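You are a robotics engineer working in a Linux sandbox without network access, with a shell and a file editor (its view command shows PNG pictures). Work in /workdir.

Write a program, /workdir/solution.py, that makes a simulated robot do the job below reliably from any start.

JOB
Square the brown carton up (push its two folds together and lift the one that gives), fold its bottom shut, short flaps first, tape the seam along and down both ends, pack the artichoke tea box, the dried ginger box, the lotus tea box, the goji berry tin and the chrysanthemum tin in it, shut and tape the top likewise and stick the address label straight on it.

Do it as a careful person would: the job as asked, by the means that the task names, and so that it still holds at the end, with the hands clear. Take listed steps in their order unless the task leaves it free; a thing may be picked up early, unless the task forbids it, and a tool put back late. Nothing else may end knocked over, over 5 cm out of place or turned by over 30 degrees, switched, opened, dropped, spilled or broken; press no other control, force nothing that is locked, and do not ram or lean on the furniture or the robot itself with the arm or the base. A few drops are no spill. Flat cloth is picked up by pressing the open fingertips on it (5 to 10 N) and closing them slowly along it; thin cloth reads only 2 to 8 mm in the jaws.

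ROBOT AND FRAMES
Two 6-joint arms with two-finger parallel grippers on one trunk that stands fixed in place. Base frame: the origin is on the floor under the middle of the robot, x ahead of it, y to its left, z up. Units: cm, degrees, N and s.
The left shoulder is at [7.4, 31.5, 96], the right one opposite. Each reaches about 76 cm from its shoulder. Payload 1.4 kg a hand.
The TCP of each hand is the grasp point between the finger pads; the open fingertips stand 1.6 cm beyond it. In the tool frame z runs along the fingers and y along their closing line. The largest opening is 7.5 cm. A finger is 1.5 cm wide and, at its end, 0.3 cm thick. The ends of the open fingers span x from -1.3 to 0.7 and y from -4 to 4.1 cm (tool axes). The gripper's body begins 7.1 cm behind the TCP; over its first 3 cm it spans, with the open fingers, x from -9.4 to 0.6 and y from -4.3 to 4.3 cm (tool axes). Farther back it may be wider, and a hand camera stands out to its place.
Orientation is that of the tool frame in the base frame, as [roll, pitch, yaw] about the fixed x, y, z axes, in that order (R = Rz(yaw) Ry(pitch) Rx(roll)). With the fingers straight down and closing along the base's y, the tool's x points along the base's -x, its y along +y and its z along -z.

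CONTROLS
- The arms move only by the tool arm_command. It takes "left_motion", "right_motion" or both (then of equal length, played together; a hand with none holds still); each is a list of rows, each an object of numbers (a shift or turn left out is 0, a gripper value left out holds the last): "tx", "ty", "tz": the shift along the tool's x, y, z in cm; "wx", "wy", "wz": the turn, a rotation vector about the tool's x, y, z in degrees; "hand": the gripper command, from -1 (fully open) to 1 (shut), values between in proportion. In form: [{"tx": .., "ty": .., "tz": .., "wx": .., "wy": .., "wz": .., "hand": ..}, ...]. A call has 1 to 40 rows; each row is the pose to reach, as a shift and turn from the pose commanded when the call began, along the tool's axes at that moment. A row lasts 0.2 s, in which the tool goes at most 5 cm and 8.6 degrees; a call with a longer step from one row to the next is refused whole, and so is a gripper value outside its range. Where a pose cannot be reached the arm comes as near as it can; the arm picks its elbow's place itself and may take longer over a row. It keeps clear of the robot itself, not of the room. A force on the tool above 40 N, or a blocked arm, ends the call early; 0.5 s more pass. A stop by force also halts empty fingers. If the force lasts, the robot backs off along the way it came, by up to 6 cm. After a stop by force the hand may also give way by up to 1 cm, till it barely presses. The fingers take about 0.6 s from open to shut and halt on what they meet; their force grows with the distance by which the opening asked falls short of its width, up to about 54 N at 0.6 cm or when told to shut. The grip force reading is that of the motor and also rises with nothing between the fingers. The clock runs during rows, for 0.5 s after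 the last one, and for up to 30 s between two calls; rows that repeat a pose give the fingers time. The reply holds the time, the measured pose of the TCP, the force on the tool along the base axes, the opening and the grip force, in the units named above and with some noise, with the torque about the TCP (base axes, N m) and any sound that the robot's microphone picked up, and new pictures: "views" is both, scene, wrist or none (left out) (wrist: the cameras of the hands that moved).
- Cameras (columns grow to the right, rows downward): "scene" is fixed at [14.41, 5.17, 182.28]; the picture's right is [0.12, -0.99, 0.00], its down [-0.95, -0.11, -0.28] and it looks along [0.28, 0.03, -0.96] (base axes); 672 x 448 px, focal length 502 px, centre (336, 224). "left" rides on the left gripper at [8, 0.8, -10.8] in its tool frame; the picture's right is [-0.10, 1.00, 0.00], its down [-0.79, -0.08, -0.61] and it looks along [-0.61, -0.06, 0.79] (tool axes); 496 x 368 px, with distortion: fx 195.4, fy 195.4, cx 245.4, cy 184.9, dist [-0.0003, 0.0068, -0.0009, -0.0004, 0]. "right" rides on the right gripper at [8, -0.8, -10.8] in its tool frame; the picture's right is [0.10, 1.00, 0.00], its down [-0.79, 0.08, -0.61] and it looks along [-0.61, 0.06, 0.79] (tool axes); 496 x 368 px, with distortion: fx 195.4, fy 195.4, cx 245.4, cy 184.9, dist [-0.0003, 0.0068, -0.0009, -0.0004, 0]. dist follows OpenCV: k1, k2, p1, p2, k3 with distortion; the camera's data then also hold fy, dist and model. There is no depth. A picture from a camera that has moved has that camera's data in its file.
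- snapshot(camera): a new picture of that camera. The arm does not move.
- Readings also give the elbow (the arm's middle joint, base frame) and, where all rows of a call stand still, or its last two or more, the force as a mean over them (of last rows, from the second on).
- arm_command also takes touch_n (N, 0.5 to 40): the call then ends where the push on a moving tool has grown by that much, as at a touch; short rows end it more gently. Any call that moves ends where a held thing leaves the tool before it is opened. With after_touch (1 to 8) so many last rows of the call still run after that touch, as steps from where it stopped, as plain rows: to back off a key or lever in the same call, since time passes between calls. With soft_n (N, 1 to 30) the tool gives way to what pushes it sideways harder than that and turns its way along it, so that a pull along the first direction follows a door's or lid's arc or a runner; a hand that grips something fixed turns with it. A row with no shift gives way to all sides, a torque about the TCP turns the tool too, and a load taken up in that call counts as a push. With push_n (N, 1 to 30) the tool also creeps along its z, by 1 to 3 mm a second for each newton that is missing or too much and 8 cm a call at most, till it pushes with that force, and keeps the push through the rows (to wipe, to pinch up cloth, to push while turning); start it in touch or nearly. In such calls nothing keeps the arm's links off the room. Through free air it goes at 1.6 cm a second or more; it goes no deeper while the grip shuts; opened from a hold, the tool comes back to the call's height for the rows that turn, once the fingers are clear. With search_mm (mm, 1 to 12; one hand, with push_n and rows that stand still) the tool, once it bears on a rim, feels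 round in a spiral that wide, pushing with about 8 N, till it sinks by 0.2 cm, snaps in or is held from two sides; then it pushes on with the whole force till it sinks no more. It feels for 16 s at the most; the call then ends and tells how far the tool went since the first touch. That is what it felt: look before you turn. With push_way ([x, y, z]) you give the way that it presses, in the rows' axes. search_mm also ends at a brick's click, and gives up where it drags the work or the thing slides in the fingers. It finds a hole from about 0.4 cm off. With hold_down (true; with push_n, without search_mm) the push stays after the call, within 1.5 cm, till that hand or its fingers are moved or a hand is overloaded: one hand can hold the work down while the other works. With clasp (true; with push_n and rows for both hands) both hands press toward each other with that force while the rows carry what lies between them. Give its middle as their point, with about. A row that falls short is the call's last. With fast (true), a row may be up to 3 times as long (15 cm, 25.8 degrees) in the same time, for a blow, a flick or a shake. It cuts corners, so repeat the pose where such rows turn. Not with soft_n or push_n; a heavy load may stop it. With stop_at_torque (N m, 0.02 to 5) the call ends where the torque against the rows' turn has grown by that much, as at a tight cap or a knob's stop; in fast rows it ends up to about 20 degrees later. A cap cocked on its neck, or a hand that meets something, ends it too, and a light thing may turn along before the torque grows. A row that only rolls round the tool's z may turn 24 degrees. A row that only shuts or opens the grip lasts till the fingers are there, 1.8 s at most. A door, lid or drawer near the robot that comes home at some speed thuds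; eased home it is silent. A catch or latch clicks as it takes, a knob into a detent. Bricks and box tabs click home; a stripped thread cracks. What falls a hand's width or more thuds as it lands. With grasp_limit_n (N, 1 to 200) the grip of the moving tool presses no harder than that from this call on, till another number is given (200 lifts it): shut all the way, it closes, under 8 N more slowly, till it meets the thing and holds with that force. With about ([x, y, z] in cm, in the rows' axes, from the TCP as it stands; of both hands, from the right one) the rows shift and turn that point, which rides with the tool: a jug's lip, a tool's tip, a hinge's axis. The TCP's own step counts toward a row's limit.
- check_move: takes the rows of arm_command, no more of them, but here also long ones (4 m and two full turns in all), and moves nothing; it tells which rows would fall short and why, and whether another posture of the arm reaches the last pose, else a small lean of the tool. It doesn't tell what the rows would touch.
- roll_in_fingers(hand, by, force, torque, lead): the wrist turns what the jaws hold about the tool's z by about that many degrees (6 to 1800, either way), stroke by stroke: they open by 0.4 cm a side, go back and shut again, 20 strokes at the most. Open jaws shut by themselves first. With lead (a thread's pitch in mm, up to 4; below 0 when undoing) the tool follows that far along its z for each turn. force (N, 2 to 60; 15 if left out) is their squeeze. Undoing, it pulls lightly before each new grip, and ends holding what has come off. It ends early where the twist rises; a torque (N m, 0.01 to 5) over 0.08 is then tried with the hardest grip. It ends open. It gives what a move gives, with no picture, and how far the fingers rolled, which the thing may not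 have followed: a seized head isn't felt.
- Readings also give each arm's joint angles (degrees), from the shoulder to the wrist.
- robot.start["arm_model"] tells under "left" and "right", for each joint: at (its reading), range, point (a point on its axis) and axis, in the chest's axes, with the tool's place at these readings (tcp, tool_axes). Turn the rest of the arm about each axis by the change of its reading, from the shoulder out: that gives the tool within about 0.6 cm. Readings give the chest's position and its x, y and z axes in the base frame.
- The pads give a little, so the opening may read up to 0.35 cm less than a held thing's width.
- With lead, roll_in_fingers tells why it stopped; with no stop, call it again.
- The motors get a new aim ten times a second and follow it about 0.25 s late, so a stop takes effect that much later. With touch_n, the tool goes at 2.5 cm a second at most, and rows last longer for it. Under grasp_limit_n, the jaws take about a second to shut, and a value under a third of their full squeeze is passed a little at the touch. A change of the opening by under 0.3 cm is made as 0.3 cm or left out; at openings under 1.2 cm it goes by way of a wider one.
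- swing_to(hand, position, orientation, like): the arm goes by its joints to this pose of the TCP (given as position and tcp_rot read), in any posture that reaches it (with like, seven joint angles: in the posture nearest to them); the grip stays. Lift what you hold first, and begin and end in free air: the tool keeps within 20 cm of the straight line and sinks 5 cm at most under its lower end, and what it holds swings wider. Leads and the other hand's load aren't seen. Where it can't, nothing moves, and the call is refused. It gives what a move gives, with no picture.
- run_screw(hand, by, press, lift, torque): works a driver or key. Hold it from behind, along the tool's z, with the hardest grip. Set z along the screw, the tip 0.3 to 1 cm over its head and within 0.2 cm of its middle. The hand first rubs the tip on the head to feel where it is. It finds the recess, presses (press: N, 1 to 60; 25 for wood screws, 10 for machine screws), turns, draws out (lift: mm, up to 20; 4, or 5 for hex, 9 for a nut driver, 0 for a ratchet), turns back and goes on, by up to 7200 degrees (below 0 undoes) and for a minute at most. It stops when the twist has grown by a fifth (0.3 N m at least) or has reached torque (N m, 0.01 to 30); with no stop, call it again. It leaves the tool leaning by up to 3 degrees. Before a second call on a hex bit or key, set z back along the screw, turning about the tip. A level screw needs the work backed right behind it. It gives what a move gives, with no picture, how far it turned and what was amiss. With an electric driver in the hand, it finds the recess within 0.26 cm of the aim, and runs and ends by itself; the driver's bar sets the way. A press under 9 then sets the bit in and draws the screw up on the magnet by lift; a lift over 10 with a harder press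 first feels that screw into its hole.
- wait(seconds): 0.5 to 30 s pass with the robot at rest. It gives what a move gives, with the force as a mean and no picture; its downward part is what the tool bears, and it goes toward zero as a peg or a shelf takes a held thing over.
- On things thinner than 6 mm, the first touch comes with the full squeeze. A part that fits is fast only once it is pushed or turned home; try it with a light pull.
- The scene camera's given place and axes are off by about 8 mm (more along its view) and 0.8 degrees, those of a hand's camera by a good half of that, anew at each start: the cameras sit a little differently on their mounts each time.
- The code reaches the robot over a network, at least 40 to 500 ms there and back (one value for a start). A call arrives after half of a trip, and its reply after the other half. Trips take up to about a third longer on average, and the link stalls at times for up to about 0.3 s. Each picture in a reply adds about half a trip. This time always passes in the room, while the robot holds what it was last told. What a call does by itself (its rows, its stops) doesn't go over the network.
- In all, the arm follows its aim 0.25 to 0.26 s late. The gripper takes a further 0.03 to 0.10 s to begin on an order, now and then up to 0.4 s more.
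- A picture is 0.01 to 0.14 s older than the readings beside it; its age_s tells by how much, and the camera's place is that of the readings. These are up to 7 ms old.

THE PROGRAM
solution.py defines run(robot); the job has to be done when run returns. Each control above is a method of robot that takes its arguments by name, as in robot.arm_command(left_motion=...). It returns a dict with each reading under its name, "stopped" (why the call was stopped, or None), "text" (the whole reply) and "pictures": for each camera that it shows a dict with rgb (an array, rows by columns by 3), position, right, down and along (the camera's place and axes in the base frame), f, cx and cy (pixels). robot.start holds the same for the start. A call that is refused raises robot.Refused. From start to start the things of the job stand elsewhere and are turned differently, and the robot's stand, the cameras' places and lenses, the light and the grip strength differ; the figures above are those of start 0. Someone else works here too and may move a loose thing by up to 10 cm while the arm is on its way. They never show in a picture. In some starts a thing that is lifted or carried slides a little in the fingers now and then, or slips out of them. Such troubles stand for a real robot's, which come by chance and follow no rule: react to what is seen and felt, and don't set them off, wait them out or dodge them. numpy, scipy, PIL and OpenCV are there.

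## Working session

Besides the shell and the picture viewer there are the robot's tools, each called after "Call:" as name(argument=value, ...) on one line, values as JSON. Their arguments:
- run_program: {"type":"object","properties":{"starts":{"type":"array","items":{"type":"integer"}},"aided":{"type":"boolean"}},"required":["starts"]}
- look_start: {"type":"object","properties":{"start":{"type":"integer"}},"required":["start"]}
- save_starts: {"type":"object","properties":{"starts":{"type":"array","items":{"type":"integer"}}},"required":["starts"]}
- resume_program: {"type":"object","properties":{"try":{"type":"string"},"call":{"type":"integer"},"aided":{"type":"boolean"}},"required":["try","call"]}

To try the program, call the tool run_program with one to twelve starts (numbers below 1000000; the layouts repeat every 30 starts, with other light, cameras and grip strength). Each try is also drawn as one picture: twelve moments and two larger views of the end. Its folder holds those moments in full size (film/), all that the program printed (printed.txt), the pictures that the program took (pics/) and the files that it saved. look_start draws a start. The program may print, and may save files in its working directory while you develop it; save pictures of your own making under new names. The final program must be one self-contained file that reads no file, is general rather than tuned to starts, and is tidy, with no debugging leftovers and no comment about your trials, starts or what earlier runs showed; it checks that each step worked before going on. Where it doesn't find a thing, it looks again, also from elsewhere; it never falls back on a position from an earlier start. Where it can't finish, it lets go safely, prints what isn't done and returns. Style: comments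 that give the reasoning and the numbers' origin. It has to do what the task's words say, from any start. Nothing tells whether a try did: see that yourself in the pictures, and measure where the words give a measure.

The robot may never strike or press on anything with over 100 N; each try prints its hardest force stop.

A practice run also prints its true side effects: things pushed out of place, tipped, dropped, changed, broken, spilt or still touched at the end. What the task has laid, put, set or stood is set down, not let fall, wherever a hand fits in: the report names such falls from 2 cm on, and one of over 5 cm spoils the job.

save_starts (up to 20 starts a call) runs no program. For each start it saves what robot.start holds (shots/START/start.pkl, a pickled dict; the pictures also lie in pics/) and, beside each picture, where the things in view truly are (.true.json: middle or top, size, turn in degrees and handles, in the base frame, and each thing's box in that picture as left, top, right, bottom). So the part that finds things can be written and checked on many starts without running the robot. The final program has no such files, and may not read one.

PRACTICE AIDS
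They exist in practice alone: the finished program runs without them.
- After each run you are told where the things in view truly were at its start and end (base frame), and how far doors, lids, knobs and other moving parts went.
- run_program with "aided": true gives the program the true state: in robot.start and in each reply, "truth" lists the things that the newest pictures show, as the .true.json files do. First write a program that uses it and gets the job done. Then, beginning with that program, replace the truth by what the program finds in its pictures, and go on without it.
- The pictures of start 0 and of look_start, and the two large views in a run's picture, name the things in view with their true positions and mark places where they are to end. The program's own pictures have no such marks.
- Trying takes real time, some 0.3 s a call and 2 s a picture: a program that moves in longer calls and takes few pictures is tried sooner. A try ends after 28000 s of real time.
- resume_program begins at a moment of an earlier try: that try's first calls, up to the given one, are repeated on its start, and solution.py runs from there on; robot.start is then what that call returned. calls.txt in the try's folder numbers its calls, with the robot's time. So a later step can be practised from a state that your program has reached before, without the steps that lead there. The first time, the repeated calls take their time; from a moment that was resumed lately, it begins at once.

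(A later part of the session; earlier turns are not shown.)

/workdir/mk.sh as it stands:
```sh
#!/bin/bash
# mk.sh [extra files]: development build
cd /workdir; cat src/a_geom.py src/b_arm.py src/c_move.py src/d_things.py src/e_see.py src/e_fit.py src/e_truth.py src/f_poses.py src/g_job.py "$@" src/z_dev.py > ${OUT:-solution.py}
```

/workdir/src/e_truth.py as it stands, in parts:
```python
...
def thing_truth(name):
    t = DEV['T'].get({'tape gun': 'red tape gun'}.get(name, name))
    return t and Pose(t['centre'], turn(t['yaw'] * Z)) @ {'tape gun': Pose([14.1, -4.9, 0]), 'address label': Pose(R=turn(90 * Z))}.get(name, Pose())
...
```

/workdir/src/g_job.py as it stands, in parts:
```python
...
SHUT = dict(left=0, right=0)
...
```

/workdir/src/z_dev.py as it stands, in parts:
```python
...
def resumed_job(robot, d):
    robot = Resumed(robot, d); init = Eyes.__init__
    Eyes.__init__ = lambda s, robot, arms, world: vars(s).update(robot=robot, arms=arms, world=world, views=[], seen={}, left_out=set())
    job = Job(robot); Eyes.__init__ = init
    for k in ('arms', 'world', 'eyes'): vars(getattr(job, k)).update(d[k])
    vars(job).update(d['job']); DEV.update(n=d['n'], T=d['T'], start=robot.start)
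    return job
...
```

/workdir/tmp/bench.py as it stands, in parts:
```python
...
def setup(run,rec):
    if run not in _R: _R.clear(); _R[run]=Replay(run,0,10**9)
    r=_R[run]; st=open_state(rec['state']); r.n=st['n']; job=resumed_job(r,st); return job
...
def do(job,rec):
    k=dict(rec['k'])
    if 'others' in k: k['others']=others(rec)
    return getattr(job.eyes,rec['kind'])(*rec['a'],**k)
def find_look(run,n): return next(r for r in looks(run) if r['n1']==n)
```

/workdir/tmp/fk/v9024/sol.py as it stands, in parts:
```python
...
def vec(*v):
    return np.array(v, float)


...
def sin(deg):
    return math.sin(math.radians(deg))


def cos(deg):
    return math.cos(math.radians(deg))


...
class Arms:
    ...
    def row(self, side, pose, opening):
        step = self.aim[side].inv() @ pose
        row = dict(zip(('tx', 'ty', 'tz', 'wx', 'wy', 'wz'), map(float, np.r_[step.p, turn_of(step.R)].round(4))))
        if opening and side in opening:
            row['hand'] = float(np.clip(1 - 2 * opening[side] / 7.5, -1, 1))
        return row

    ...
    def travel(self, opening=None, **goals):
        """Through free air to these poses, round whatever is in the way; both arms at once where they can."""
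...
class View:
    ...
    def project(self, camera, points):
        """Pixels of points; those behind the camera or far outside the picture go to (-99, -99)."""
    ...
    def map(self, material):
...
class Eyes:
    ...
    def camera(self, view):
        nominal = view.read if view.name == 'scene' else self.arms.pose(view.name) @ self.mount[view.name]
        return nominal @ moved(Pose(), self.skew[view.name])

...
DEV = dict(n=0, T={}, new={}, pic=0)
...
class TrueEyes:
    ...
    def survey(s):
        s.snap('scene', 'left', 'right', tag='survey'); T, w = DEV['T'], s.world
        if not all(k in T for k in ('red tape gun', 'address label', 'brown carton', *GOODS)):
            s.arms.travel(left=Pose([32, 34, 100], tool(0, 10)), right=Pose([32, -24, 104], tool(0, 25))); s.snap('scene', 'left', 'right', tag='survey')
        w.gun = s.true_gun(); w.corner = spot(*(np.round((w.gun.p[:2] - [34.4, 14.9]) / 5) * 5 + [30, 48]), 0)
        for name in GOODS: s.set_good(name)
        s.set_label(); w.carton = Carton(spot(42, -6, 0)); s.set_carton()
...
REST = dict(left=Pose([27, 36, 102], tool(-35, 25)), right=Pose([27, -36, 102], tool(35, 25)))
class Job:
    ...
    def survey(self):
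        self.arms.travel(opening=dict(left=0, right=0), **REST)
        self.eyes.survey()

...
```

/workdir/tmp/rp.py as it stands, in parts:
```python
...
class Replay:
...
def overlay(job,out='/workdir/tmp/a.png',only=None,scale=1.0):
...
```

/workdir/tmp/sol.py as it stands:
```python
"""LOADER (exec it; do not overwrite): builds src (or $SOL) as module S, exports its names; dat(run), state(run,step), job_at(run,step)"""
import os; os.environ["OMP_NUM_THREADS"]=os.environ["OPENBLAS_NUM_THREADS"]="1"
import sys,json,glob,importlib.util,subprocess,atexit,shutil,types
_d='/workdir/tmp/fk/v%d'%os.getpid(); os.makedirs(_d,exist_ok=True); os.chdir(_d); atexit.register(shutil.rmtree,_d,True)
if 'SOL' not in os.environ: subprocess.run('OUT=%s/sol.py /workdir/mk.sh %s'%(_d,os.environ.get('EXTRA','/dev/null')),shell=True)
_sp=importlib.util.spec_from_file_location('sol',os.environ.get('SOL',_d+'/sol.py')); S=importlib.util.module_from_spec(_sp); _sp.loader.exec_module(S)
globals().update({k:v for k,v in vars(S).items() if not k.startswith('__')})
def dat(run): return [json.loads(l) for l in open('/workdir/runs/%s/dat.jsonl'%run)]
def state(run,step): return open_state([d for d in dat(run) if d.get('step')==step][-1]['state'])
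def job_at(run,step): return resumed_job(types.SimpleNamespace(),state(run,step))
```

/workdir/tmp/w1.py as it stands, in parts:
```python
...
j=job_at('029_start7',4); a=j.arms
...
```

```bash
cd /workdir; sed -n 420,820p src/g_job.py
```

```text
                      + [end @ (lifting(over, 87, reach=reach) + (ahead, 0, 2.7))], speed=10, rest=3)
        show(self, 'hang', 'red tape gun')  #D
        arms.try_move(right=[(end @ lifting(tilt, 87, reach=reach)).pushing(-1.5 * Z) for tilt in (73, 81, 90)], speed=8)
        show(self, 'down')  #D
        arms.try_move(right=end @ lifting(90, 87, reach=reach), opening=dict(right=2.5), rest=3)
        arms.move(right=end @ lifting(90, 87, 9.5, reach=reach), speed=10)
        self.carton.place, self.carton.lying = place, False
        self.see(others=self.maybe)
        if self.carton.lying:
            raise Trouble('the carton has not stood up')

    def ease_to_lay(self, start, ends):
        edge, reach = Pose((HIGH + CARD) / 2 * X), HIGH + CARD / 2
        ways = [laying_down(start, end) for end in ends]
        hands = [(s, hand_balls(0), [[point @ clasping(s) for point in way] + [way[-1] @ clasping(s, off=2)] for way in ways]) for s in SIDES]
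        lying = self.carton.copy(place=Pose())
        lying.turn_over()
        lift = [('right', hand_balls(5), [edge @ lifting(0, 0, along, 30, reach) for along in (4.3, 10.5)])]
        feet = [(-HIGH / 2 - FLAP, y, 0) for y in (-8, 8)]
        return np.minimum(self.ease(hands), self.ease_at(ends, lift, lying.points(), feet))

    def lay_down(self):
        """Clasp the ends, lift, tip it away and let it down. The hands cannot turn all the way
        with it, so for the last third it stands on its edge and turns between them."""
        if self.carton.lying:
            return
        arms, start = self.arms, self.carton.place
        end, _ = self.best_place(lambda ends: self.ease_to_lay(start, ends), spot(start.p[0] + 6, start.p[1] - 5, -18))
        self.approach(SHUT, **{s: laying_down(start, end)[0] @ clasping(s, off=2.5) for s in SIDES})
        way, lying = laying_down(self.carton.place, end), self.carton.copy(place=end)
        lying.turn_over()
        self.maybe = [self.carton.copy(), self.carton.copy(place=end @ Pose(-15 * X)), lying.copy()]
        arms.try_move(**{s: [way[0] @ clasping(s, off=0.5), way[0] @ clasping(s, 2), way[0] @ clasping(s, 10.5)] for s in SIDES}, speed=4, rest=2)
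        show(self, 'clasp')  #D
        for k in range(1, len(way)):  #D
            arms.try_move(**{s: way[k] @ clasping(s, 10.5) for s in SIDES}, speed=7, spin=25); film(self); show(self, 'lay%d' % k)  #D
        if 0:  #D
            arms.try_move(**{s: [point @ clasping(s, 10.5) for point in way[1:]] for s in SIDES}, speed=7, spin=25)
        arms.move(**{s: [way[-1] @ clasping(s), way[-1] @ clasping(s, off=2.5)] for s in SIDES}, speed=5)
        self.world.carton = lying
        arms.move(**{s: [way[-1] @ clasping(s, off=3) + up * Z for up in (0, 5)] for s in SIDES}, speed=10)
        self.see(others=self.maybe)
        if not self.carton.lying:
            raise Trouble('the carton has not tipped over')

    # ------------------------------------------------------------ folding

    def flap(self, wall):
        return self.carton.flaps['upper', wall]

    def fold_shut(self):
        """Ends with the right hand holding both long flaps down."""
        self.taped = False
        if min(self.flap('left'), self.flap('right')) < 50 and max(self.flap('near'), self.flap('far')) < 18:
            self.fold_short_flaps()
        self.fold_long_flaps()

    def pinch(self, side, wall):
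        """From over a flap's edge."""
        self.arms.move(**{side: [self.carton.rim @ rolling(wall, self.flap(wall), back) for back in (4, 0)]}, speed=7)
        if not 0.1 < self.arms.grip(side, 0) < 0.8:
            raise Trouble('the %s flap is not between the fingers' % wall)
        show(self, 'pinched')  #D

    def roll(self, side, wall, angle, force=0):
        """Turn a pinched flap in. At the end the hand takes up so much of its spring."""
        poses = [rolling(wall, a, force=-3 * Z) for a in np.linspace(self.flap(wall), angle, 5)[1:]]
        if force:
            poses[-1] = rolling(wall, angle, force=-force * flap_normal(wall, angle))
        self.arms.try_move(**{side: [self.carton.rim @ pose for pose in poses]}, speed=6, spin=24)
        self.carton.set_flaps(angle, wall)
        show(self, 'rolled ' + wall)  #D

    def lag(self, side, normal):
        """How far a fingertip has stayed behind, along a direction in the carton's axes."""
        return (self.arms.tip(side) - self.arms.goal[side] @ TIP) @ self.carton.rim.R @ normal

    def fold_short_flaps(self):
        """Crease each in the fingers: pushed, a new crease shoves the light carton away. Then push both
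        at once, so that the pushes cancel, and well past flat: they spring back by two fifths."""
        arms = self.arms
        for wall in ('right', 'left'):
            if self.flap(wall) < 11:
                self.approach(dict(left=4, right=0), left=self.carton.rim @ rolling(wall, self.flap(wall), 5), right=REST['right'])
                self.pinch('left', wall)
                self.roll('left', wall, 40)
                arms.move(left=[self.carton.rim @ rolling(wall, angle) for angle in (31, 22)], speed=8, spin=30)
                arms.grip('left', 2.5)
                arms.move(left=self.carton.rim @ rolling(wall, 22, 4.5), speed=10)
                self.carton.set_flaps(18, wall)
        before = min(self.flap('left'), self.flap('right'))
        self.approach(SHUT, **{s: self.carton.rim @ folding_short(s, before, off=3.5) for s in SIDES})
        rim, force = self.carton.rim, dict.fromkeys(SIDES, 4.0)
        arms.move(**{s: [rim @ folding_short(s, before, off=off) for off in (1.2, -0.2)] for s in SIDES}, speed=5)
        for angle in (max(45, before + 15), 85, 126):
            for _ in range(3):
                arms.try_move(**{s: [rim @ folding_short(s, a, force[s]) for a in ((before + angle) / 2, angle)] for s in SIDES}, speed=7)
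                lags, before = {s: self.lag(s, flap_normal(s, angle)) for s in SIDES}, angle
                force = {s: float(np.clip(force[s] + 1.3 * lags[s], 2, 10)) for s in SIDES}  # the arms give 1 cm to 1.3 N
                show(self, 'short%d' % angle, f1(force.values()))  #D
                if max(lags.values()) < 0.7:
                    break
        arms.move(**{s: [rim @ folding_short(s, 100, force[s] / 2), rim @ folding_short(s, 70), rim @ folding_short(s, 60, off=2),
                         rim @ folding_short(s, 60, off=2) + 6 * Z] for s in SIDES}, speed=10)
        self.carton.set_flaps(66, 'left', 'right')

    def fold_long_flaps(self):
        """A long flap jams on short flaps that stand up, so the left hand holds those down
        until the near flap lies on them, and then the near flap until the far one is down too."""
        arms, force = self.arms, 6.5
        if self.flap('near') < 36:
            self.approach(dict(left=7.5, right=4), SIDES, left=self.carton.rim @ holding_short(10), right=self.carton.rim @ rolling('near', self.flap('near'), 5))
            if min(self.flap('left'), self.flap('right')) < 45:
                raise Trouble('a short flap has not folded')
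            rim = self.carton.rim
            arms.try_move(left=[rim @ holding_short(4), rim @ holding_short(0, 2.5)], speed=7)
            self.pinch('right', 'near')
            self.roll('right', 'near', 40)
            film(self)  #D
            arms.move(left=[rim @ holding_short(2), rim @ holding_short(7)], speed=12)
            self.turn_down('near', force)
        else:
            self.approach(dict(left=0, right=BOTH), left=self.carton.rim @ holding_near(12), right=self.carton.rim @ pressing('near', self.flap('near')) + 5 * Z)
            rim = self.carton.rim
        force = self.press_home('near', force)
        arms.move(left=[rim @ holding_near(5), rim @ holding_near(1.5)], opening=dict(left=0), speed=12)
        arms.try_move(left=[rim @ holding_near(), rim @ holding_near(0, force + 1)], speed=5)
        far = self.flap('far')
        arms.move(right=[rim @ pressing('near'), rim @ pressing('near') + 9 * Z,
                         rim @ (rolling('far', far, 5) if far < 36 else pressing('far', far) + 4 * Z)], opening=dict(right=4 if far < 36 else BOTH), speed=12)
        self.carton.set_flaps(90, 'left', 'right', 'near')
        self.see(scan=['near'])
        if self.flap('near') < 72:
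            raise Trouble('the near flap has come up again')
        if far < 36:
            self.pinch('right', 'far')
            self.turn_down('far', force)
        self.press_home('far', force)
        arms.try_move(left=[rim @ holding_near(), rim @ holding_near(8)], right=self.carton.rim @ pressing('far', 90, 11), speed=8)
        self.carton.set_flaps(90, *OUT)
        self.see(scan=['near', 'far'])
        if min(self.flap('near'), self.flap('far')) < 72:
            raise Trouble('the long flaps are not held down')
        self.carton.set_flaps(90, *OUT)
        self.flaps_held = True

    def turn_down(self, wall, force):
        """The hand cannot turn all the way with a pinched flap. From 60 degrees on a push no longer shoves
        the carton, so there it opens and turns back, which brings the inner finger out from under the flap."""
        self.roll('right', wall, 60, 0.8 * force)
        for angle, hand, opening in ((60, 32, 1.8), (66, 0, BOTH)):
            self.arms.try_move(right=self.carton.rim @ rolling(wall, angle, 0, -force * flap_normal(wall, angle), hand, opening), opening=dict(right=opening))
        self.carton.set_flaps(66, wall)
        film(self); show(self, 'unrolled')  #D

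    def press_home(self, wall, force):
        """Gives the force that it took."""
        start = self.flap(wall)
        way = [(angle, np.interp(angle, (46, 66), (0.3, 1))) for angle in np.linspace(start, 90, 4)]
        for _ in range(3):
            self.arms.try_move(right=[self.carton.rim @ pressing(wall, angle, share * force) for angle, share in way], speed=6)
            lag, way = self.lag('right', Z), way[-1:]
            show(self, wall + '90', '%.1f' % force)  #D
            if lag < 0.4:
                break
            force = min(force + 0.8 + 1.3 * lag, 11)
        if abs(lag) > 1.2:  # it jams, or the finger has slipped off
            raise Trouble('the %s flap does not go down' % wall)
        return force

    # ------------------------------------------------------------ taping

    def take_gun(self):
        arms = self.arms
        self.reach_for('tape gun', 'left', 5, lambda: GUN_GRIP, 9 * Z)
        if abs(arms.grip('left', 0, grasp_limit_n=200) - GRIPPED['tape gun']) > 0.5:
            arms.grip('left', 5)
            raise Trouble('the tape gun is not between the fingers')
        self.hold('tape gun', 'left', GUN_GRIP, GUN_BALLS)
        arms.load['left'] = GUN_WEIGHT * Z, GUN_GRIP.inv() @ GUN_BALANCE
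        self.eyes.doubt('left arm', (0, 0.7, 0.7, 0.7, 0.3, 0.3))  # the load bends the arm beyond what the motors feel
        arms.move(left=arms.goal['left'] + 9 * Z, speed=10)

    def with_gun(self, y, z, lean, onward=0, down=0):
        """The left hand's pose for a place of the roller, however the gun sits in the fingers."""
        gun = self.world.places['tape gun']
        return self.carton.rim @ (gun_over(y, z, lean) @ gun.inv()).pushing((0, onward, -down), gun.p)

    def gun_aloft(self, y, z, lean):
        return self.carton.rim @ aloft(self.carton.rim.inv() @ self.with_gun(y, z, lean))

    def roller(self):
        return self.carton.rim.inv() @ self.eyes.place('tape gun').p

    def check_gun(self):
        self.check_held('tape gun')
        found = self.eyes.look_at_held('tape gun', *CAMERAS)
        show_look(self, 'tape gun')  #D
        far, round_ = (self.world.places['tape gun'] @ GUN_GRIP).gap(Pose())
        if not found or far > 3 or round_ > 15:
            raise Trouble('the tape gun has slid in the fingers')

    def tape(self):
        """A short piece holds the flaps, so that the right hand can get out of the way of the whole strip."""
        if not self.flaps_held and not self.taped:
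            self.fold_shut()
        if self.flaps_held or not self.check_tape():
            self.take_gun()
            if self.flaps_held:
                self.tack()
            self.lay_strip()
            self.put_back('tape gun')
            if not self.check_tape():
                raise Trouble('the tape does not cover the seam and both ends')

    def check_flaps(self):
        """The long flaps come up together, and the pictures may show it of only one."""
        self.taped = min(self.flap('near'), self.flap('far')) > 72
        self.carton.set_flaps(90, *OUT)
        if not self.taped:
            raise Trouble('the tape does not hold the flaps')

    def too_low(self):
        """By how much the roller is lower than the joints tell; for when it bears on the top."""
        show(self, 'roller', f1(self.roller()))  #D
        return np.clip(self.roller()[2] - TOP, -1, 2)

    def tack(self):
        arms, gun = self.arms, self.with_gun
        self.approach(left=self.gun_aloft(2, TOP + 4, 15))
        self.check_gun()
        arms.try_move(left=[gun(2, TOP + 3, 15), gun(2, TOP + 0.2, 15), gun(2, TOP + 0.5, 15, 0, 5)], speed=(8, 4, 4), rest=2)
        top = TOP + self.too_low()
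        arms.try_move(left=[gun(9, top, 18, 1, 5), gun(9.4, top + 1, 18), gun(9.4, top + 13, 20), self.gun_aloft(9.4, TOP + 4, 20)],
                      speed=(4, 4, 8, 14))  # the tape tears on the blade once 12 cm hang free
        arms.move(right=[self.carton.rim @ pressing('far') + up * Z for up in (0, 5)], speed=5)
        self.flaps_held = False
        self.see(scan=['near', 'far'])
        self.check_flaps()

    def run_gun(self, stations, raised=0, then=()):
        poses = [self.with_gun(y, z + raised, lean, onward, down) for y, z, lean, onward, down, _ in stations]
        return self.arms.try_move(left=poses + list(then), speed=[station[-1] for station in stations] + [16] * len(then))

    def lay_strip(self):
        """Each call ends with the roller on the top, which then bears the gun."""
        arms = self.arms
        self.approach(dict(right=0), left=self.gun_aloft(-3, TOP + 4, 12), right=self.carton.rim @ bracing(4))
        self.check_gun()
        rim = self.carton.rim
        arms.move(right=[rim @ bracing(1), rim @ bracing(-0.3), rim @ bracing(force=10)], speed=5)
        if self.run_gun(TAPE_RIGHT):
            film(self)  #D
            raised = self.too_low()
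            self.check_held('tape gun')
            if self.run_gun(TAPE_TOP, raised):
                show(self, 'top', f1(self.roller()))  #D
                self.check_held('tape gun')
                self.run_gun(TAPE_LEFT, raised, [self.gun_aloft(END - 2, TOP + 4, 25)])
                show(self, 'taped')  #D
                return arms.move(right=[rim @ bracing(), rim @ bracing(5)], speed=8)
        raise Trouble('the tape gun was held up')

    def check_tape(self):
        """Each hand looks at its end wall, and the scene camera at the top."""
        rim = self.carton.rim
        ends = {s: (rim @ (OUT[s] * (LONG / 2 + CARD) - 2 * Z), rim.R @ OUT[s]) for s in SIDES}
        self.approach(SHUT, ['near', 'far'], **{s: self.viewpoint(s, *ends[s]) for s in SIDES})
        self.check_flaps()
        rim = self.carton.rim
        parts = [([(x, y, CARD / 2) for x in (-0.8, 0.8) for y in range(-10, 11, 2)], Z)]
        parts += [([OUT[s] * (LONG / 2 + CARD) + [x, 0, -z] for x in (-0.6, 0.6) for z in (1, 2, 3)], OUT[s]) for s in SIDES]
        likes = [self.eyes.shows('orange', rim @ np.array(points, float), rim.R @ normal) for points, normal in parts]
        note('tape', *[''.join('?' if v != v else '%d' % min(9, v * 10) for v in like) for like in likes])  #D
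        return all((like < 0.3).mean() < 0.15 for like in likes)

    # ------------------------------------------------------------ packing

    def pack(self):
        """The nearest first, as the hand reaches over its place for the others."""
        shoulder, places = self.arms.chain['left'].points[0], self.world.places
        self.taped = False
        while len(self.packed) < len(GOODS):
            name = min((name for name in GOODS if name not in self.packed), key=lambda name: norm(places[name].p - shoulder))
            if not self.in_carton(name):
                self.put_in(name, SLOTS['box' if GOODS[name] is BOX else 'tin'][sum(GOODS[other] is GOODS[name] for other in self.packed)])
            self.packed.append(name)
            del self.world.places[name]  # from here on it is hidden

    def grasp_for(self, name, pitch):
        """Across a box or a tin, from the easiest side. Out of reach, the hand comes a little
        askew, which the box follows as the fingers shut, and if need be it leans toward it."""
        pose, size = self.world.places[name], GOODS[name]
        yaws = np.add.outer((0, 180), (-20, -10, 0, 10, 20)).ravel() if size is BOX else range(0, 360, 15)
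        ways = np.array([(yaw, lean) for yaw in yaws for lean in range(-30, 31, 5)])
        grasps = [Pose(GRIP_UP * Z, turn(yaw * Z) @ turn(lean * X) @ tool(0, pitch)) @ Pose(PAD * (pitch == 0) * X) for yaw, lean in ways]
        poses = [pose @ grasp + up * Z for grasp in grasps for up in (0, 7)]
        blocks = self.world.room(without=[name]) + list(self.carton.plates().values())
        eases = self.arms.ease('left', poses, blocks, hand_balls(size[1] + 1.6)).reshape(-1, 2).min(1)
        pick = int(np.argmax(np.minimum(eases, 1.5) - 0.04 * abs(ways[:, 1]) - 0.015 * abs(wrap(ways[:, 0], 180)) * (size is BOX)))
        note('grasp', name, ways[pick], 'ease %.1f' % eases[pick])  #D
        return grasps[pick]

    def in_carton(self, name):
        x, y, z = self.carton.rim.inv() @ self.world.places[name].p
        return name in GOODS and abs(x) < WIDE / 2 and abs(y) < LONG / 2 and z < 0

    def put_in(self, name, slot):
        arms, world = self.arms, self.world
        arms.travel(right=REST['right'])
        grip = self.reach_for(name, 'left', 7.2, lambda: self.grasp_for(name, slot[2]), 7 * Z)
        width = arms.grip('left', 0, grasp_limit_n=12)
        if not 3.6 < width < 6.2:
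            arms.grip('left', 7.2, grasp_limit_n=200)
            raise Trouble('the %s is not between the fingers' % name)
        show(self, 'grip', name)  #D
        self.hold(name, 'left', grip, beads(*np.outer((-1, 1), X) * (GOODS[name][0] - GRIPPED[name]) / 2, 2.9, 2))
        arms.try_move(left=arms.goal['left'] + 7 * Z, speed=10)
        self.check_held(name)
        self.approach(left=self.carton.rim @ packing(slot, OVER_FLAPS))
        self.check_held(name)
        rim = self.carton.rim
        arms.try_move(left=[rim @ packing(slot, up) for up in (OVER_FLAPS - 1, 11, 5)], speed=10)
        film(self); show(self, 'in', name)  #D
        arms.try_move(left=rim @ packing(slot, -0.4), speed=5, rest=1)
        show(self, 'set', name)  #D
        self.release(name, rim @ Pose([slot[0], slot[1], FLOOR + BOX[2] / 2], turn(90 * Z)))
        arms.grip('left', max(arms.width('left'), GRIPPED[name]) + 0.8, grasp_limit_n=200)
        arms.try_move(left=[rim @ packing(slot, up) for up in (5, 11, OVER_FLAPS)], speed=12)
        self.eyes.look_at(name, 'scene', 'left', within=5); show_look(self, name); show(self, 'out', name)  #D

    # ------------------------------------------------------------ the label

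    def grip_for_label(self):
        blocks = self.world.room(without=['address label', 'label feeder']) + list(self.carton.plates().values())
        poses = [self.world.places['address label'] @ (grip + shift) for grip in LABEL_GRIPS for shift in (0 * X, -4 * X, 8 * Z - 4 * X)]
        eases = self.arms.ease('right', poses, blocks, hand_balls(3)).reshape(-1, 3).min(1)
        note('grasp label', int(np.argmax(np.minimum(eases, 1.5))), 'ease %.1f' % eases.max())  #D
        return LABEL_GRIPS[int(np.argmax(np.minimum(eases, 1.5)))]

    def take_label(self):
        arms, name = self.arms, 'address label'
        arms.travel(left=REST['left'])
        grip = self.label_grip = self.reach_for(name, 'right', 3.5, self.grip_for_label, -4.5 * X)
        label = self.world.places[name]
        arms.grip('right', 0)
        show(self, 'label', name)  #D
        arms.try_move(right=[label @ (grip + shift) for shift in ((-0.5, 0, 1.5), (-2, 0, 5), (-4, 0, 9))], speed=5)
        self.hold(name, 'right', tilted(grip, 102), np.vstack([beads((-4, y, 0), (4.5, y, 0), 2, 3) for y in (-2, 2)]))  # it droops by 12 degrees
        self.eyes.doubt(name, (0.5, 0.5, 0.5, 8, 0, 3))
        show(self, 'peeled', name)  #D
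        self.eyes.take('scene', 'right')
        bare = self.eyes.shows('dark', label @ np.array([(x, y, 0) for x in (1, 3, 5) for y in (-2.5, 0, 2.5)]), Z)
        note('feeder', bare.round(1))  #D
        if (bare > 0.5).sum() < 3 <= (bare < 0.5).sum():
            self.release(name, label)
            raise Trouble('the label is still on the feeder')

    def stick_label(self):
        """The label clings to the lower finger, so the left hand holds it down while that one draws out."""
        arms, name = self.arms, 'address label'
        if name not in self.world.holder:
            self.take_label()
        grip = self.label_grip
        self.approach(dict(left=0), left=self.carton.rim @ smoothing(9, 0, 7), right=self.carton.rim @ labelling(grip, 10))
        rim = self.carton.rim
        show(self, 'over', name)  #D
        arms.try_move(right=[rim @ labelling(grip, up) for up in (4, 2, 1, 0)], speed=5)
        film(self, 'scene', 'left'); show(self, 'down', name)  #D
        arms.try_move(left=[rim @ smoothing(3, 0, 3), rim @ smoothing(3, 0), rim @ smoothing(3, 0, 0, 6)], speed=6, rest=2)
        show(self, 'held', name)  #D
        arms.try_move(right=rim @ labelling(grip, 0.5), opening=dict(right=1.2), rest=2)
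        arms.try_move(right=[rim @ Pose(shift) @ labelling(grip, 0.5) for shift in ((0, -3, 0.2), (0, -6, 1.5), (0, -8, 6))], speed=4)
        self.release(name, rim @ LABEL_PLACE)
        arms.try_move(left=[rim @ smoothing(3, 0), rim @ smoothing(3, 0, 4)], speed=8)
        film(self, 'scene', 'left', 'right'); show(self, 'free', name)  #D

    def smooth_label(self):
        """From the middle outward."""
        arms, name = self.arms, 'address label'
        self.approach(SHUT, left=self.carton.rim @ smoothing(3, 0, 5), right=REST['right'])
        rim = self.carton.rim
        for across, first, last in ((0, 3, -5), (2.4, 0, 5), (2.4, 0, -5), (-2.4, 0, 5), (-2.4, 0, -5)):
            arms.move(left=[rim @ smoothing(first, across, 1.5), rim @ smoothing(first, across), rim @ smoothing(first, across, 0, 5),
                            rim @ smoothing(last, across, 0, 5), rim @ smoothing(last, across, 1.5)], speed=6)
        show(self, 'smoothed', name)  #D
        arms.move(left=rim @ smoothing(0, 0, 8))
        self.approach(**REST)
        self.world.places[name] = self.carton.rim @ LABEL_PLACE
        found = self.eyes.look_at(name, *CAMERAS, within=5)
        show_look(self, name)  #D
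        off, crooked = (self.carton.rim @ LABEL_PLACE).gap(self.world.places[name])
        note('label off %.1f crooked %.1f' % (off, crooked), found)  #D
        if not found or off > 3 or crooked > 8:
            raise Trouble('the label does not lie straight on the carton')
```

```bash
cd /workdir; cat tmp/t8.py tmp/bs.py tmp/bg.py tmp/both.sh tmp/ol.py; cat tmp/sub.py; cat src/e_truth.py
```

```text
exec(open('/workdir/tmp/sol.py').read()); exec(open('/workdir/tmp/bench.py').read())
sr=Eyes.search; ev=Eyes.evidence; NAME=[None]
def d(s,n): p,t=s.place(n),thing_truth(n); return f1([*(t.p-p.p),wrap(yaw_of(t)-yaw_of(p),180)])
def search(s,views,name,shifts,changes):
    sr(s,views,name,shifts,changes)
    if name==NAME[0]: print('  search',len(shifts),len(changes),d(s,name))
def evidence(s): print('  ev%.0f q%.2f/%d'%(ev(s),s.quality(NAME[0]),s.seen.get(NAME[0],(0,0))[1]),d(s,NAME[0])); return ev(s)
Eyes.search=search; Eyes.evidence=evidence
for R,n in zip(sys.argv[1::2],sys.argv[2::2]):
    R='031_start'+R; print(R,n)
    if n=='0':
        NAME[0]='tape gun'; st=state(R,0); j=resumed_job(Replay(R,st['n'],10**9),st); j.arms.travel(SHUT,**REST); j.eyes.survey(); continue
    rec=find_look(R,int(n)); j=setup(R,rec); DEV['T'].update(rec['T']); NAME[0]=rec['a'][0]; do(j,rec)
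"""survey benchmark on recorded runs"""
exec(open('/workdir/tmp/sol.py').read()); exec(open('/workdir/tmp/bench.py').read())
runs=sorted(os.path.basename(d) for d in glob.glob('/workdir/runs/%s_start*'%sys.argv[2]))
for R in runs[int(sys.argv[1])::2]:
    st=state(R,0); j=resumed_job(Replay(R,st['n'],10**9),st); j.arms.travel(SHUT,**REST); t0=time.time(); miss=j.eyes.survey(); e=j.eyes
    o=[]
    for n in LOOSE:
        p,t=e.place(n),thing_truth(n)
        if t: o.append('%s%.0f:%.1f/%.0f'%(n[:2],10*e.quality(n),norm(t.p-p.p),wrap(yaw_of(t)-yaw_of(p),180)*(n not in TINS)))
    print(R[9:],miss,'c%.2f'%e.quality('carton'),off_truth(j.carton)[:-3],*o,'t%.0f'%(time.time()-t0))
"""goods/gun/label benchmark"""
exec(open('/workdir/tmp/sol.py').read()); exec(open('/workdir/tmp/bench.py').read())
exec(sys.argv[2] if len(sys.argv)>2 else '')
part=int(sys.argv[1]); rows=[]
for R in RUNS[part::2]:
    for rec in looks(R):
        if rec['kind']!='look_at' or rec['k'].get('within')==5: continue
        j=setup(R,rec); e=j.eyes; name=rec['a'][0]; p0=j.world.places[name]
        if name=='address label' and rec['T'][name]['tilt']>5: continue
        try: ok=do(j,rec)
        except KeyError: continue
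        p,t=e.place(name),thing_truth(name); d=t.p-p.p; dy=wrap(yaw_of(t)-yaw_of(p),180)*(name not in TINS); sc=rec['a'][1:]
        if not os.environ.get('Q') and(norm(d[:2])>1.5 or abs(dy)>4 or not ok or e.quality(name)<.6): print(R[9:],rec['n1'],name[:6],len(sc),'q%.2f/%d'%(e.quality(name),e.seen.get(name,(0,0))[1]),DEV['second'],f1([*d,dy]),'prior %.1f'%norm(t.p-p0.p),ok)
        rows.append((name,e.quality(name),norm(d[:2]),abs(d[2]),abs(dy)))
for n in LOOSE:
    r=np.array([x[1:] for x in rows if x[0]==n])
    if len(r): print('%-8s'%n[:8],len(r),'q',np.percentile(r[:,0],(10,50)).round(2),'xy',np.percentile(r[:,1],(50,90)).round(1),'z',np.percentile(r[:,2],90).round(1),'yaw',np.percentile(r[:,3],90).round(1))
#!/bin/bash
cd /workdir; f=$1; shift; (python3 tmp/$f 0 "$@" > tmp/c0.txt 2>&1 & python3 tmp/$f 1 "$@" > tmp/c1.txt 2>&1; wait); cat tmp/c0.txt tmp/c1.txt | grep -v "^replay" | cut -c1-150 | head -${N:-60}
"""ol.py RUN n [RUN n ...]: overlays of recorded looks redone with the present code -> tmp/a.png"""
exec(open('/workdir/tmp/sol.py').read()); exec(open('/workdir/tmp/bench.py').read())
ims=[]; Eyes.accept=lambda s,n,b: s.sure(n)
for R,n in zip(sys.argv[1::2],sys.argv[2::2]):
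    R=R if '_' in R else '031_start'+R; rec=find_look(R,int(n)); j=setup(R,rec); ok=do(j,rec); DEV['T'].update(rec['T']); name='carton' if 'carton' in rec['kind'] else rec['a'][0]
    print(R,n,ok,DEV['second'],{k[:6]:'%.2f/%d'%(j.eyes.quality(k),v[1]) for k,v in j.eyes.seen.items()},[round(j.carton.flaps['upper',w]) for w in OUT],flaps())
    overlay(j); ims.append(cv2.imread('/workdir/tmp/a.png'))
w=max(i.shape[1] for i in ims); cv2.imwrite('/workdir/tmp/a.png',np.vstack([np.pad(i,((0,0),(0,w-i.shape[1]),(0,0))) for i in ims]))
"""sub(file, old, new[, old, new ...]); between(file, from, upto, new); before(file, marker, new). file: name in src/"""
def _f(p): return '/workdir/'+p if '/' in p else '/workdir/src/'+p
def sub(p,*a):
    s=open(_f(p)).read()
    for x,y in (zip(a[::2],a[1::2]) if isinstance(a[0],str) else a):
        assert x in s,x
        s=s.replace(x,y)
    open(_f(p),'w').write(s)
def between(p,a,b,new):
    s=open(_f(p)).read(); i=s.index(a); j=s.index(b,i+1) if b else len(s)
    open(_f(p),'w').write(s[:i]+new+s[j:])
def before(p,a,new): sub(p,a,new+a)


# ---------------- development layer: logs against the truth, resume ----------------
import json, time, os, pickle, base64, zlib, builtins
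np.set_printoptions(suppress=True, linewidth=200)
_LOG = open('log.txt', 'w'); _DAT = open('dat.jsonl', 'w')
DEV = dict(n=0, T={}, new={}, pic=0, second='')
def note(*a):
    _LOG.write(' '.join(map(str, a)) + '\n'); _LOG.flush()
def f1(v): return '(' + ' '.join('%.1f' % x for x in v) + ')'
def dump(**kw):
    _DAT.write(json.dumps(kw, default=lambda a: a.tolist()) + '\n'); _DAT.flush()
def trace(arms, control, r):
    DEV['n'] += 1
    if r.get('clock', 0) > globals().get('LIMIT', 1500): raise RuntimeError('out of time')
    new = {t['name'].replace('brown carton ', ''): t for t in r.get('truth', [])}
    DEV['new'] = dict(DEV['new'] if control == 'snapshot' else {}, **new); DEV['T'].update(new)
    extra = [l[:260] for l in r['text'].split('\n') if l and not l.startswith(('left_', 'right_', 'chest', 'clock', 'left joints', 'right joints', 'stopped')) and 'stops so far' not in l]
    if control != 'snapshot' and (extra or r['stopped']): note('   >>', DEV['n'], (r['stopped'] or '')[:200], *extra)
    dump(n=DEV['n'], control=control, extra=extra, r={k: v for k, v in r.items() if k not in ('pictures', 'text', 'arm_model')})
def flaps():
    return ' '.join('%s=%.0f' % (''.join(w[0] for w in n.split()), t['now']) for n, t in DEV['T'].items() if 'now' in t and (n == 'back wall' and abs(t['now'] - 90) > 4 or 'flap' in n and abs(t['now']) > 5 and abs(t['now'] - 90) > 1.5))
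def carton_truth(c):
    T = DEV['T']; t = T['brown carton']; c = c.copy(); second = c.flaps['lower', 'near'] > 45
    yaw = yaw_of(c.place) + wrap(t['yaw'] + 90 - yaw_of(c.place), 180); R = turn(yaw * Z)
    for n in ('left wall', 'right wall', 'back wall'):
        if n in DEV['new'] or n in T and n == 'back wall': c.shear = 180 - T[n]['now'] if n == 'back wall' else T[n]['now']; break
    if second: c.shear = 90
    p = vec(*t['centre']) + R @ (-7.5 * cos(c.shear) * Y + (0 if c.lying else (-1 if second else 1) * (7.5 * sin(c.shear) + .175)) * X)
    c.place = spot(*p[:2], yaw)
    for wall, n in dict(left='left', right='right', near='back' if second else 'front', far='front' if second else 'back').items():
        k = '%s %s flap' % (n, 'top' if second else 'bottom')
        if k in T: c.flaps['upper', wall] = T[k]['now']
    return c
def thing_truth(name):
    t = DEV['T'].get({'tape gun': 'red tape gun'}.get(name, name))
    return t and Pose(t['centre'], turn(t['yaw'] * Z)) @ {'tape gun': Pose([14.1, -4.9, 0]), 'address label': Pose(R=turn(90 * Z))}.get(name, Pose())
def off_truth(k):
    if 'brown carton' not in DEV['T']: return ''
    t = carton_truth(k).place
    return 'D%s t%.0f' % (f1([*(k.place.inv() @ t.p)[:2], wrap(yaw_of(t) - yaw_of(k.place))]), DEV['T']['brown carton']['tilt'])
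def show(job, tag, *more):
    a, o = job.arms, '%d %s' % (DEV['n'], tag)
    for h in SIDES:
        e = a.tip(h) - a.goal[h] @ TIP
        if a.goal[h].gap(REST[h])[0] > 1: o += ' |%s%s' % (h[0], f1(job.carton.place.R.T @ e)) + (' w%.2f' % a.width(h) if .1 < a.width(h) < 7.3 else '')
    o += ' ' + off_truth(job.carton)
    for m in more:
        if m in DEV['T']: t = DEV['T'][m]; o += ' %s y%.0f t%.0f' % (f1(job.carton.place.inv() @ vec(*t['centre'])), wrap(t['yaw'] - yaw_of(job.carton.place) - 90, 180), t['tilt'])
    note(o, flaps(), *[m for m in more if m not in DEV['T']])
def show_look(job, name):
    e, c = job.eyes, job.carton; o = '%d  see %s q%.2f/%d %s' % (DEV['n'], name[:6], e.quality(name), e.seen.get(name, (0, 0))[1], DEV['second'] if DEV['second'][-1] != '2' else '')
    if name == 'carton':
        o += ' %s sh%.0f f%s %s %s' % (f1([*c.place.p[:2], yaw_of(c.place)]), c.shear, str([round(c.flaps['upper', w]) for w in OUT]).replace(', ', ','), off_truth(c), flaps())
    elif name in job.world.holder: g = job.world.places[name] @ GUN_GRIP; o += ' slid' + f1([*g.p, *turn_of(g.R)])
    else:
        p, t = e.place(name), thing_truth(name); o += ' ' + f1([*p.p, yaw_of(p)]) + (' D' + f1([*(t.p - p.p), wrap(yaw_of(t) - yaw_of(p), 180) * (name not in TINS)]) if t else '')
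    note(o)
def film(job, *cams):
    for c in cams or ['scene']:
        trace(job.arms, 'snapshot', job.arms.robot.snapshot(camera=c)); dump(pic=c, n=DEV['n'], tag='film', expect=expected(job.world))
def expected(w):
    w = w.carton; return w and dict(p=w.place.p, yaw=yaw_of(w.place), lying=w.lying, shear=w.shear, flaps=list(w.flaps.values()))
def fake(robot): return hasattr(type(robot), 'FAKE')
```

```bash
cd /workdir; ./mk.sh /dev/null; python3 tmp/t8.py 21 0 17 420 2>&1 | grep -v ^replay | head -30; cat tmp/bench.py tmp/rp.py | head -120
```

```text
031_start21 0
  search 299 45 (-12.8 -0.5 0.0 -62.0)
  search 49 5 (-13.8 -0.9 0.0 -65.0)
031_start17 420
  ev93 q0.15/166 (-3.1 2.9 0.0 -10.8)
  ev204 q0.82/160 (-2.6 1.9 0.0 -18.1)
  search 102 45 (-4.7 2.6 0.0 -32.7)
  search 49 5 (-5.3 3.2 0.0 -35.7)
  ev201 q0.76/180 (-5.4 2.9 0.0 -32.3)
"""exec after sol.py: looks(run) -> records; setup(run,rec) -> job whose robot serves that look's pictures; do(job,rec)"""
exec(open('/workdir/tmp/rp.py').read())
_R={}
def looks(run): return pickle.load(open('/workdir/tmp/looks/%s.pkl'%run,'rb'))
RUNS=[os.path.basename(f)[:-4] for f in sorted(glob.glob('/workdir/tmp/looks/*.pkl'))]
def setup(run,rec):
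    if run not in _R: _R.clear(); _R[run]=Replay(run,0,10**9)
    r=_R[run]; st=open_state(rec['state']); r.n=st['n']; job=resumed_job(r,st); return job
def others(rec):
    out=[]
    for d in rec['k'].get('others',()): c=Carton(None); vars(c).update(d); c.flaps=dict(c.flaps); c.place=Pose(*d['place']); out.append(c)
    return out
def do(job,rec):
    k=dict(rec['k'])
    if 'others' in k: k['others']=others(rec)
    return getattr(job.eyes,rec['kind'])(*rec['a'],**k)
def find_look(run,n): return next(r for r in looks(run) if r['n1']==n)
"""replay: exec this after sol.py; job=replay(run,step,until) runs the job's code on the recorded replies until call number `until` is asked for"""
import glob,cv2
class Done(Exception): pass
class Replay:
    class Refused(Exception): pass
    def __init__(s,run,n,until):
        D=dat(run); s.R={d['n']:d for d in D if 'r' in d}; s.n=n; s.until=until
        F=[f for f in sorted(glob.glob('/workdir/runs/%s/pics/*.png'%run)) if not f.split('/')[-1].startswith('000_')]
        s.P={d['n']:f for d,f in zip([d for d in D if 'pic' in d],F)}
    def pic(s,n):
        c=json.load(open(s.P[n][:-4]+'.json')); c=dict(c.get('camera',c)); c['rgb']=cv2.imread(s.P[n])[...,::-1].copy(); return c
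    def __getattr__(s,control):
        def call(**k):
            if s.n+1>=s.until: raise Done()
            s.n+=1; d=s.R[s.n]
            while d['control']!=control or control=='snapshot' and not s.P[s.n].endswith(k['camera']+'.png'):
                if control=='snapshot' and d['control']!='snapshot': print('replay: out of step at',s.n)
                if d['control']!='snapshot' and control!='snapshot': break
                s.n+=1; d=s.R[s.n]
            DEV['n']=s.n-1
            r=dict(d['r'],text='\n'.join(d['extra'])); r.setdefault('stopped',None)
            if control=='snapshot': r['pictures']={k['camera']:s.pic(s.n)}
            return r
        return call
def replay(run,step,until,show=True):
    st=state(run,step); job=resumed_job(Replay(run,st['n'],until),st); S._LOG.seek(0); S._LOG.truncate()
    try:
        for name,f in job.steps()[step:]:
            job.attempt(f); job.arms.wait(.5)
    except Done: pass
    except Trouble as e: print('gave up',e)
    if show: print(open('log.txt').read())
    return job
def overlay(job,out='/workdir/tmp/a.png',only=None,scale=1.0):
    e=job.eyes; T=[]
    for v in e.views:
        im=np.clip(v.rgb-6,0,255).astype(np.uint8)[...,::-1].copy(); parts=e.everything(v); o=Outline(v,e.camera(v),parts); off,st=o.match(v,4)
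        for p,k,s_,of in zip(o.pixels,o.part,st,off):
            if only is None or parts[k].owner in only: cv2.circle(im,tuple(int(x) for x in p.round()),1,(0,255,0) if (s_*np.exp(-(of/2.5)**2)).max()>.2 else (255,0,255),-1)
        T.append(cv2.resize(im,(int(im.shape[1]*448/im.shape[0]),448)))
    cv2.imwrite(out,cv2.resize(np.hstack(T),None,fx=scale,fy=scale,interpolation=cv2.INTER_AREA))
```

```bash
cd /workdir; cat > tmp/t9.py <<'E'
exec(open('/workdir/tmp/sol.py').read()); exec(open('/workdir/tmp/bench.py').read())
R='031_start21'; st=state(R,0); j=resumed_job(Replay(R,st['n'],10**9),st); j.arms.travel(SHUT,**REST); j.eyes.survey()
j.world.places['tape gun']=thing_truth('tape gun'); overlay(j); a=cv2.imread('/workdir/tmp/a.png')
m=np.hstack([cv2.resize((v.map('red')*255).astype(np.uint8),(int(v.rgb.shape[1]*448/v.rgb.shape[0]),448)) for v in j.eyes.views])
R='031_start17'; rec=find_look(R,420); j=setup(R,rec); DEV['T'].update(rec['T']); do(j,rec); j.world.places['tape gun']=thing_truth('tape gun'); overlay(j); b=cv2.imread('/workdir/tmp/a.png')
m2=np.hstack([cv2.resize((v.map('red')*255).astype(np.uint8),(int(v.rgb.shape[1]*448/v.rgb.shape[0]),448)) for v in j.eyes.views])
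w=1280
cv2.imwrite('/workdir/tmp/a.png',np.vstack([a[:,:w],np.dstack([m]*3)[:,:w],np.pad(b,((0,0),(0,10),(0,0)))[:,:w],np.pad(np.dstack([m2]*3),((0,0),(0,10),(0,0)))[:,:w]]))
E
python3 tmp/t9.py | grep -v ^replay
```

```text
(no output)
```

View /workdir/tmp/a.png

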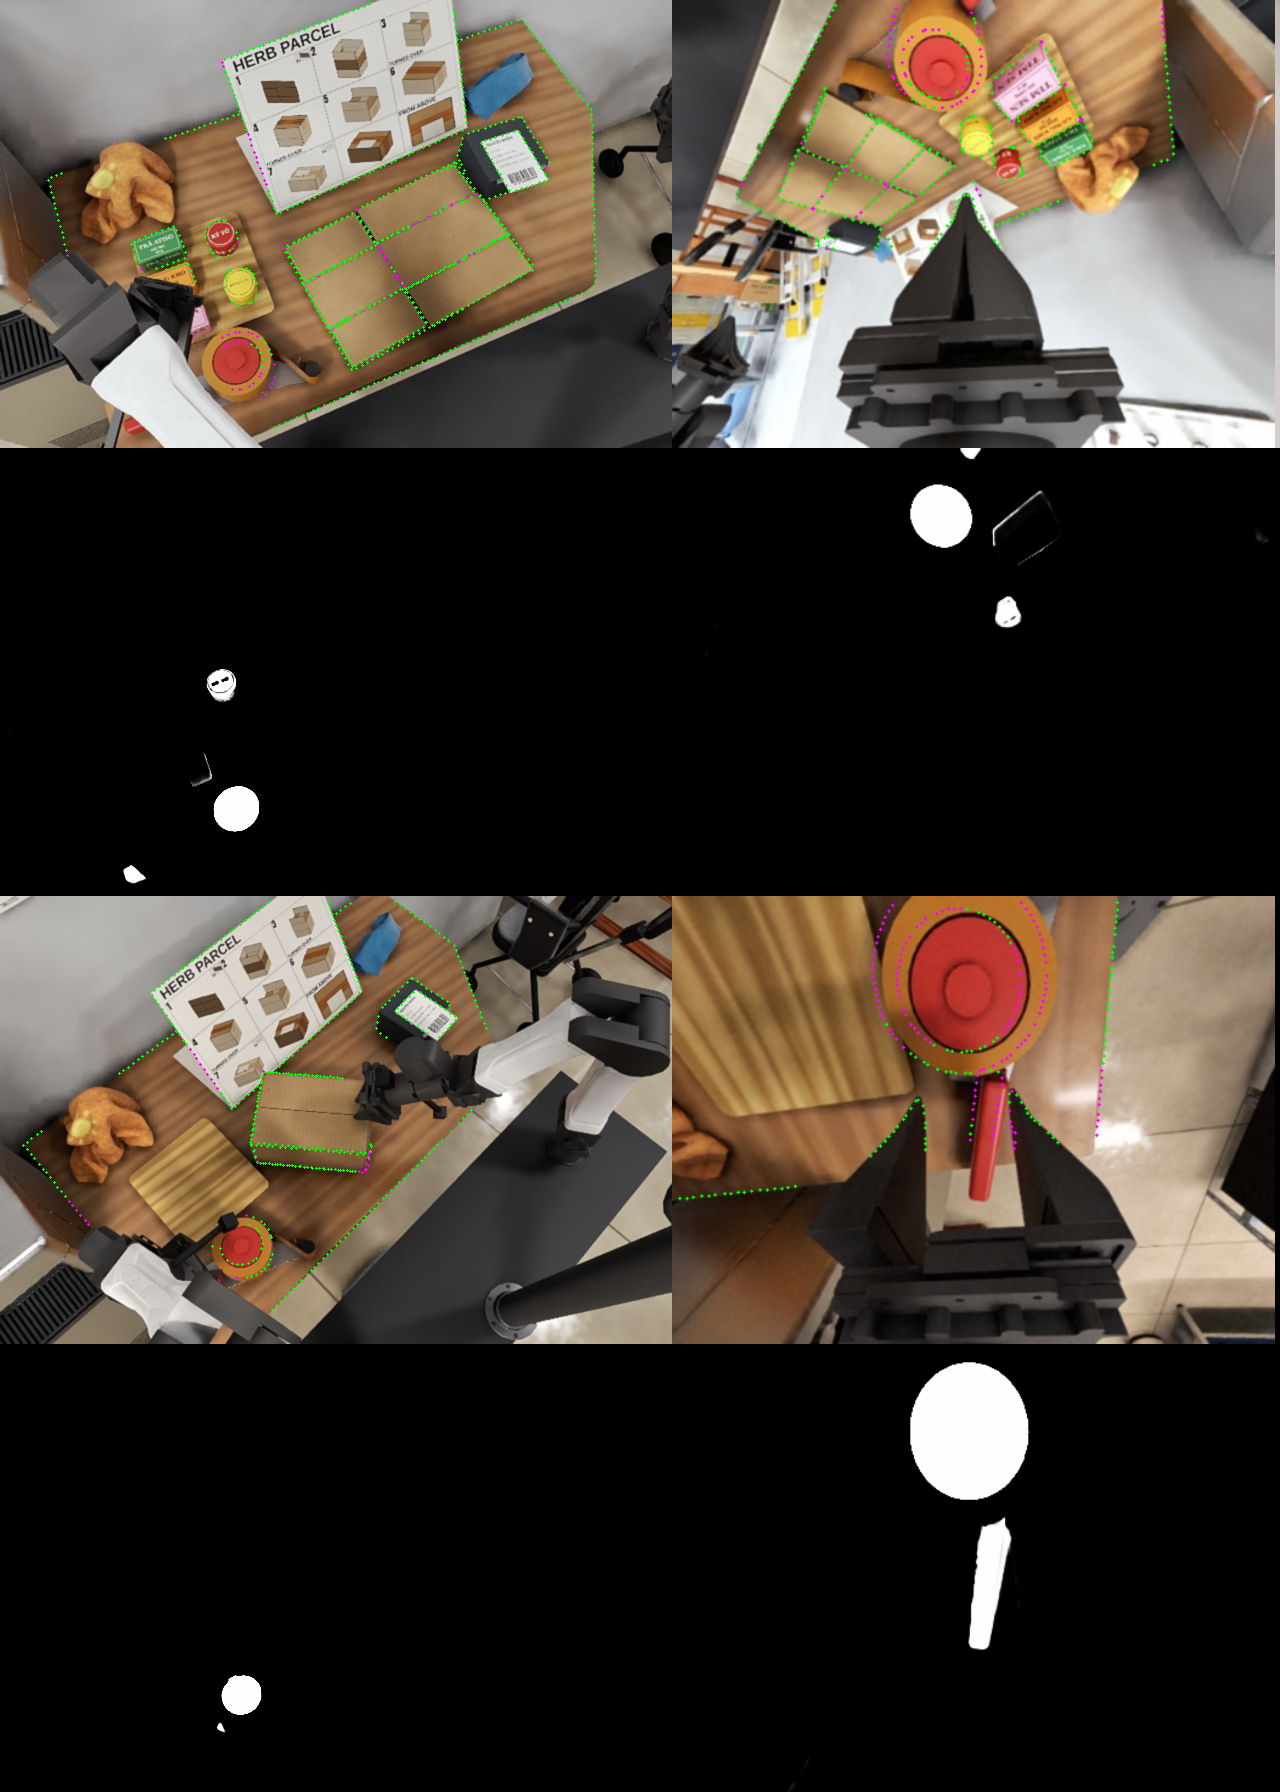

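```bash
cd /workdir; cat > tmp/t9.py <<'E'
exec(open('/workdir/tmp/sol.py').read()); exec(open('/workdir/tmp/bench.py').read())
T=[]
for R in ('031_start21','031_start0','031_start7','031_start18'):
    st=state(R,0); j=resumed_job(Replay(R,st['n'],10**9),st); j.arms.travel(SHUT,**REST); j.eyes.survey(); e=j.eyes
    g=j.world.places['tape gun'] if R[-2:]!='21' else thing_truth('tape gun'); row=[]
    for v in e.views[:2]:
        c=e.camera(v); p=v.project(c,g.p[None])[0].astype(int); im=np.pad(np.clip(v.rgb-6,0,255).astype(np.uint8)[...,::-1],((100,100),(100,100),(0,0)))
        dk=np.pad(np.dstack([(v.map('dark')*255).astype(np.uint8)]*3),((100,100),(100,100),(0,0)))
        for I in (im,dk):
            cr=cv2.resize(I[p[1]+65:p[1]+135,p[0]+65:p[0]+135],None,fx=4,fy=4,interpolation=cv2.INTER_CUBIC)
            for a in range(0,360,20):
                q=(v.project(c,(g@vec(1.25*cos(a),1.25*sin(a),2.6))[None])[0]-p+35.5)*4; cv2.circle(cr,tuple(int(x) for x in q),1,(0,255,0),-1)
            row.append(cr)
    T.append(np.hstack(row))
cv2.imwrite('/workdir/tmp/a.png',np.vstack(T))
E
python3 tmp/t9.py | grep -v ^replay
```

```text
(no output)
```

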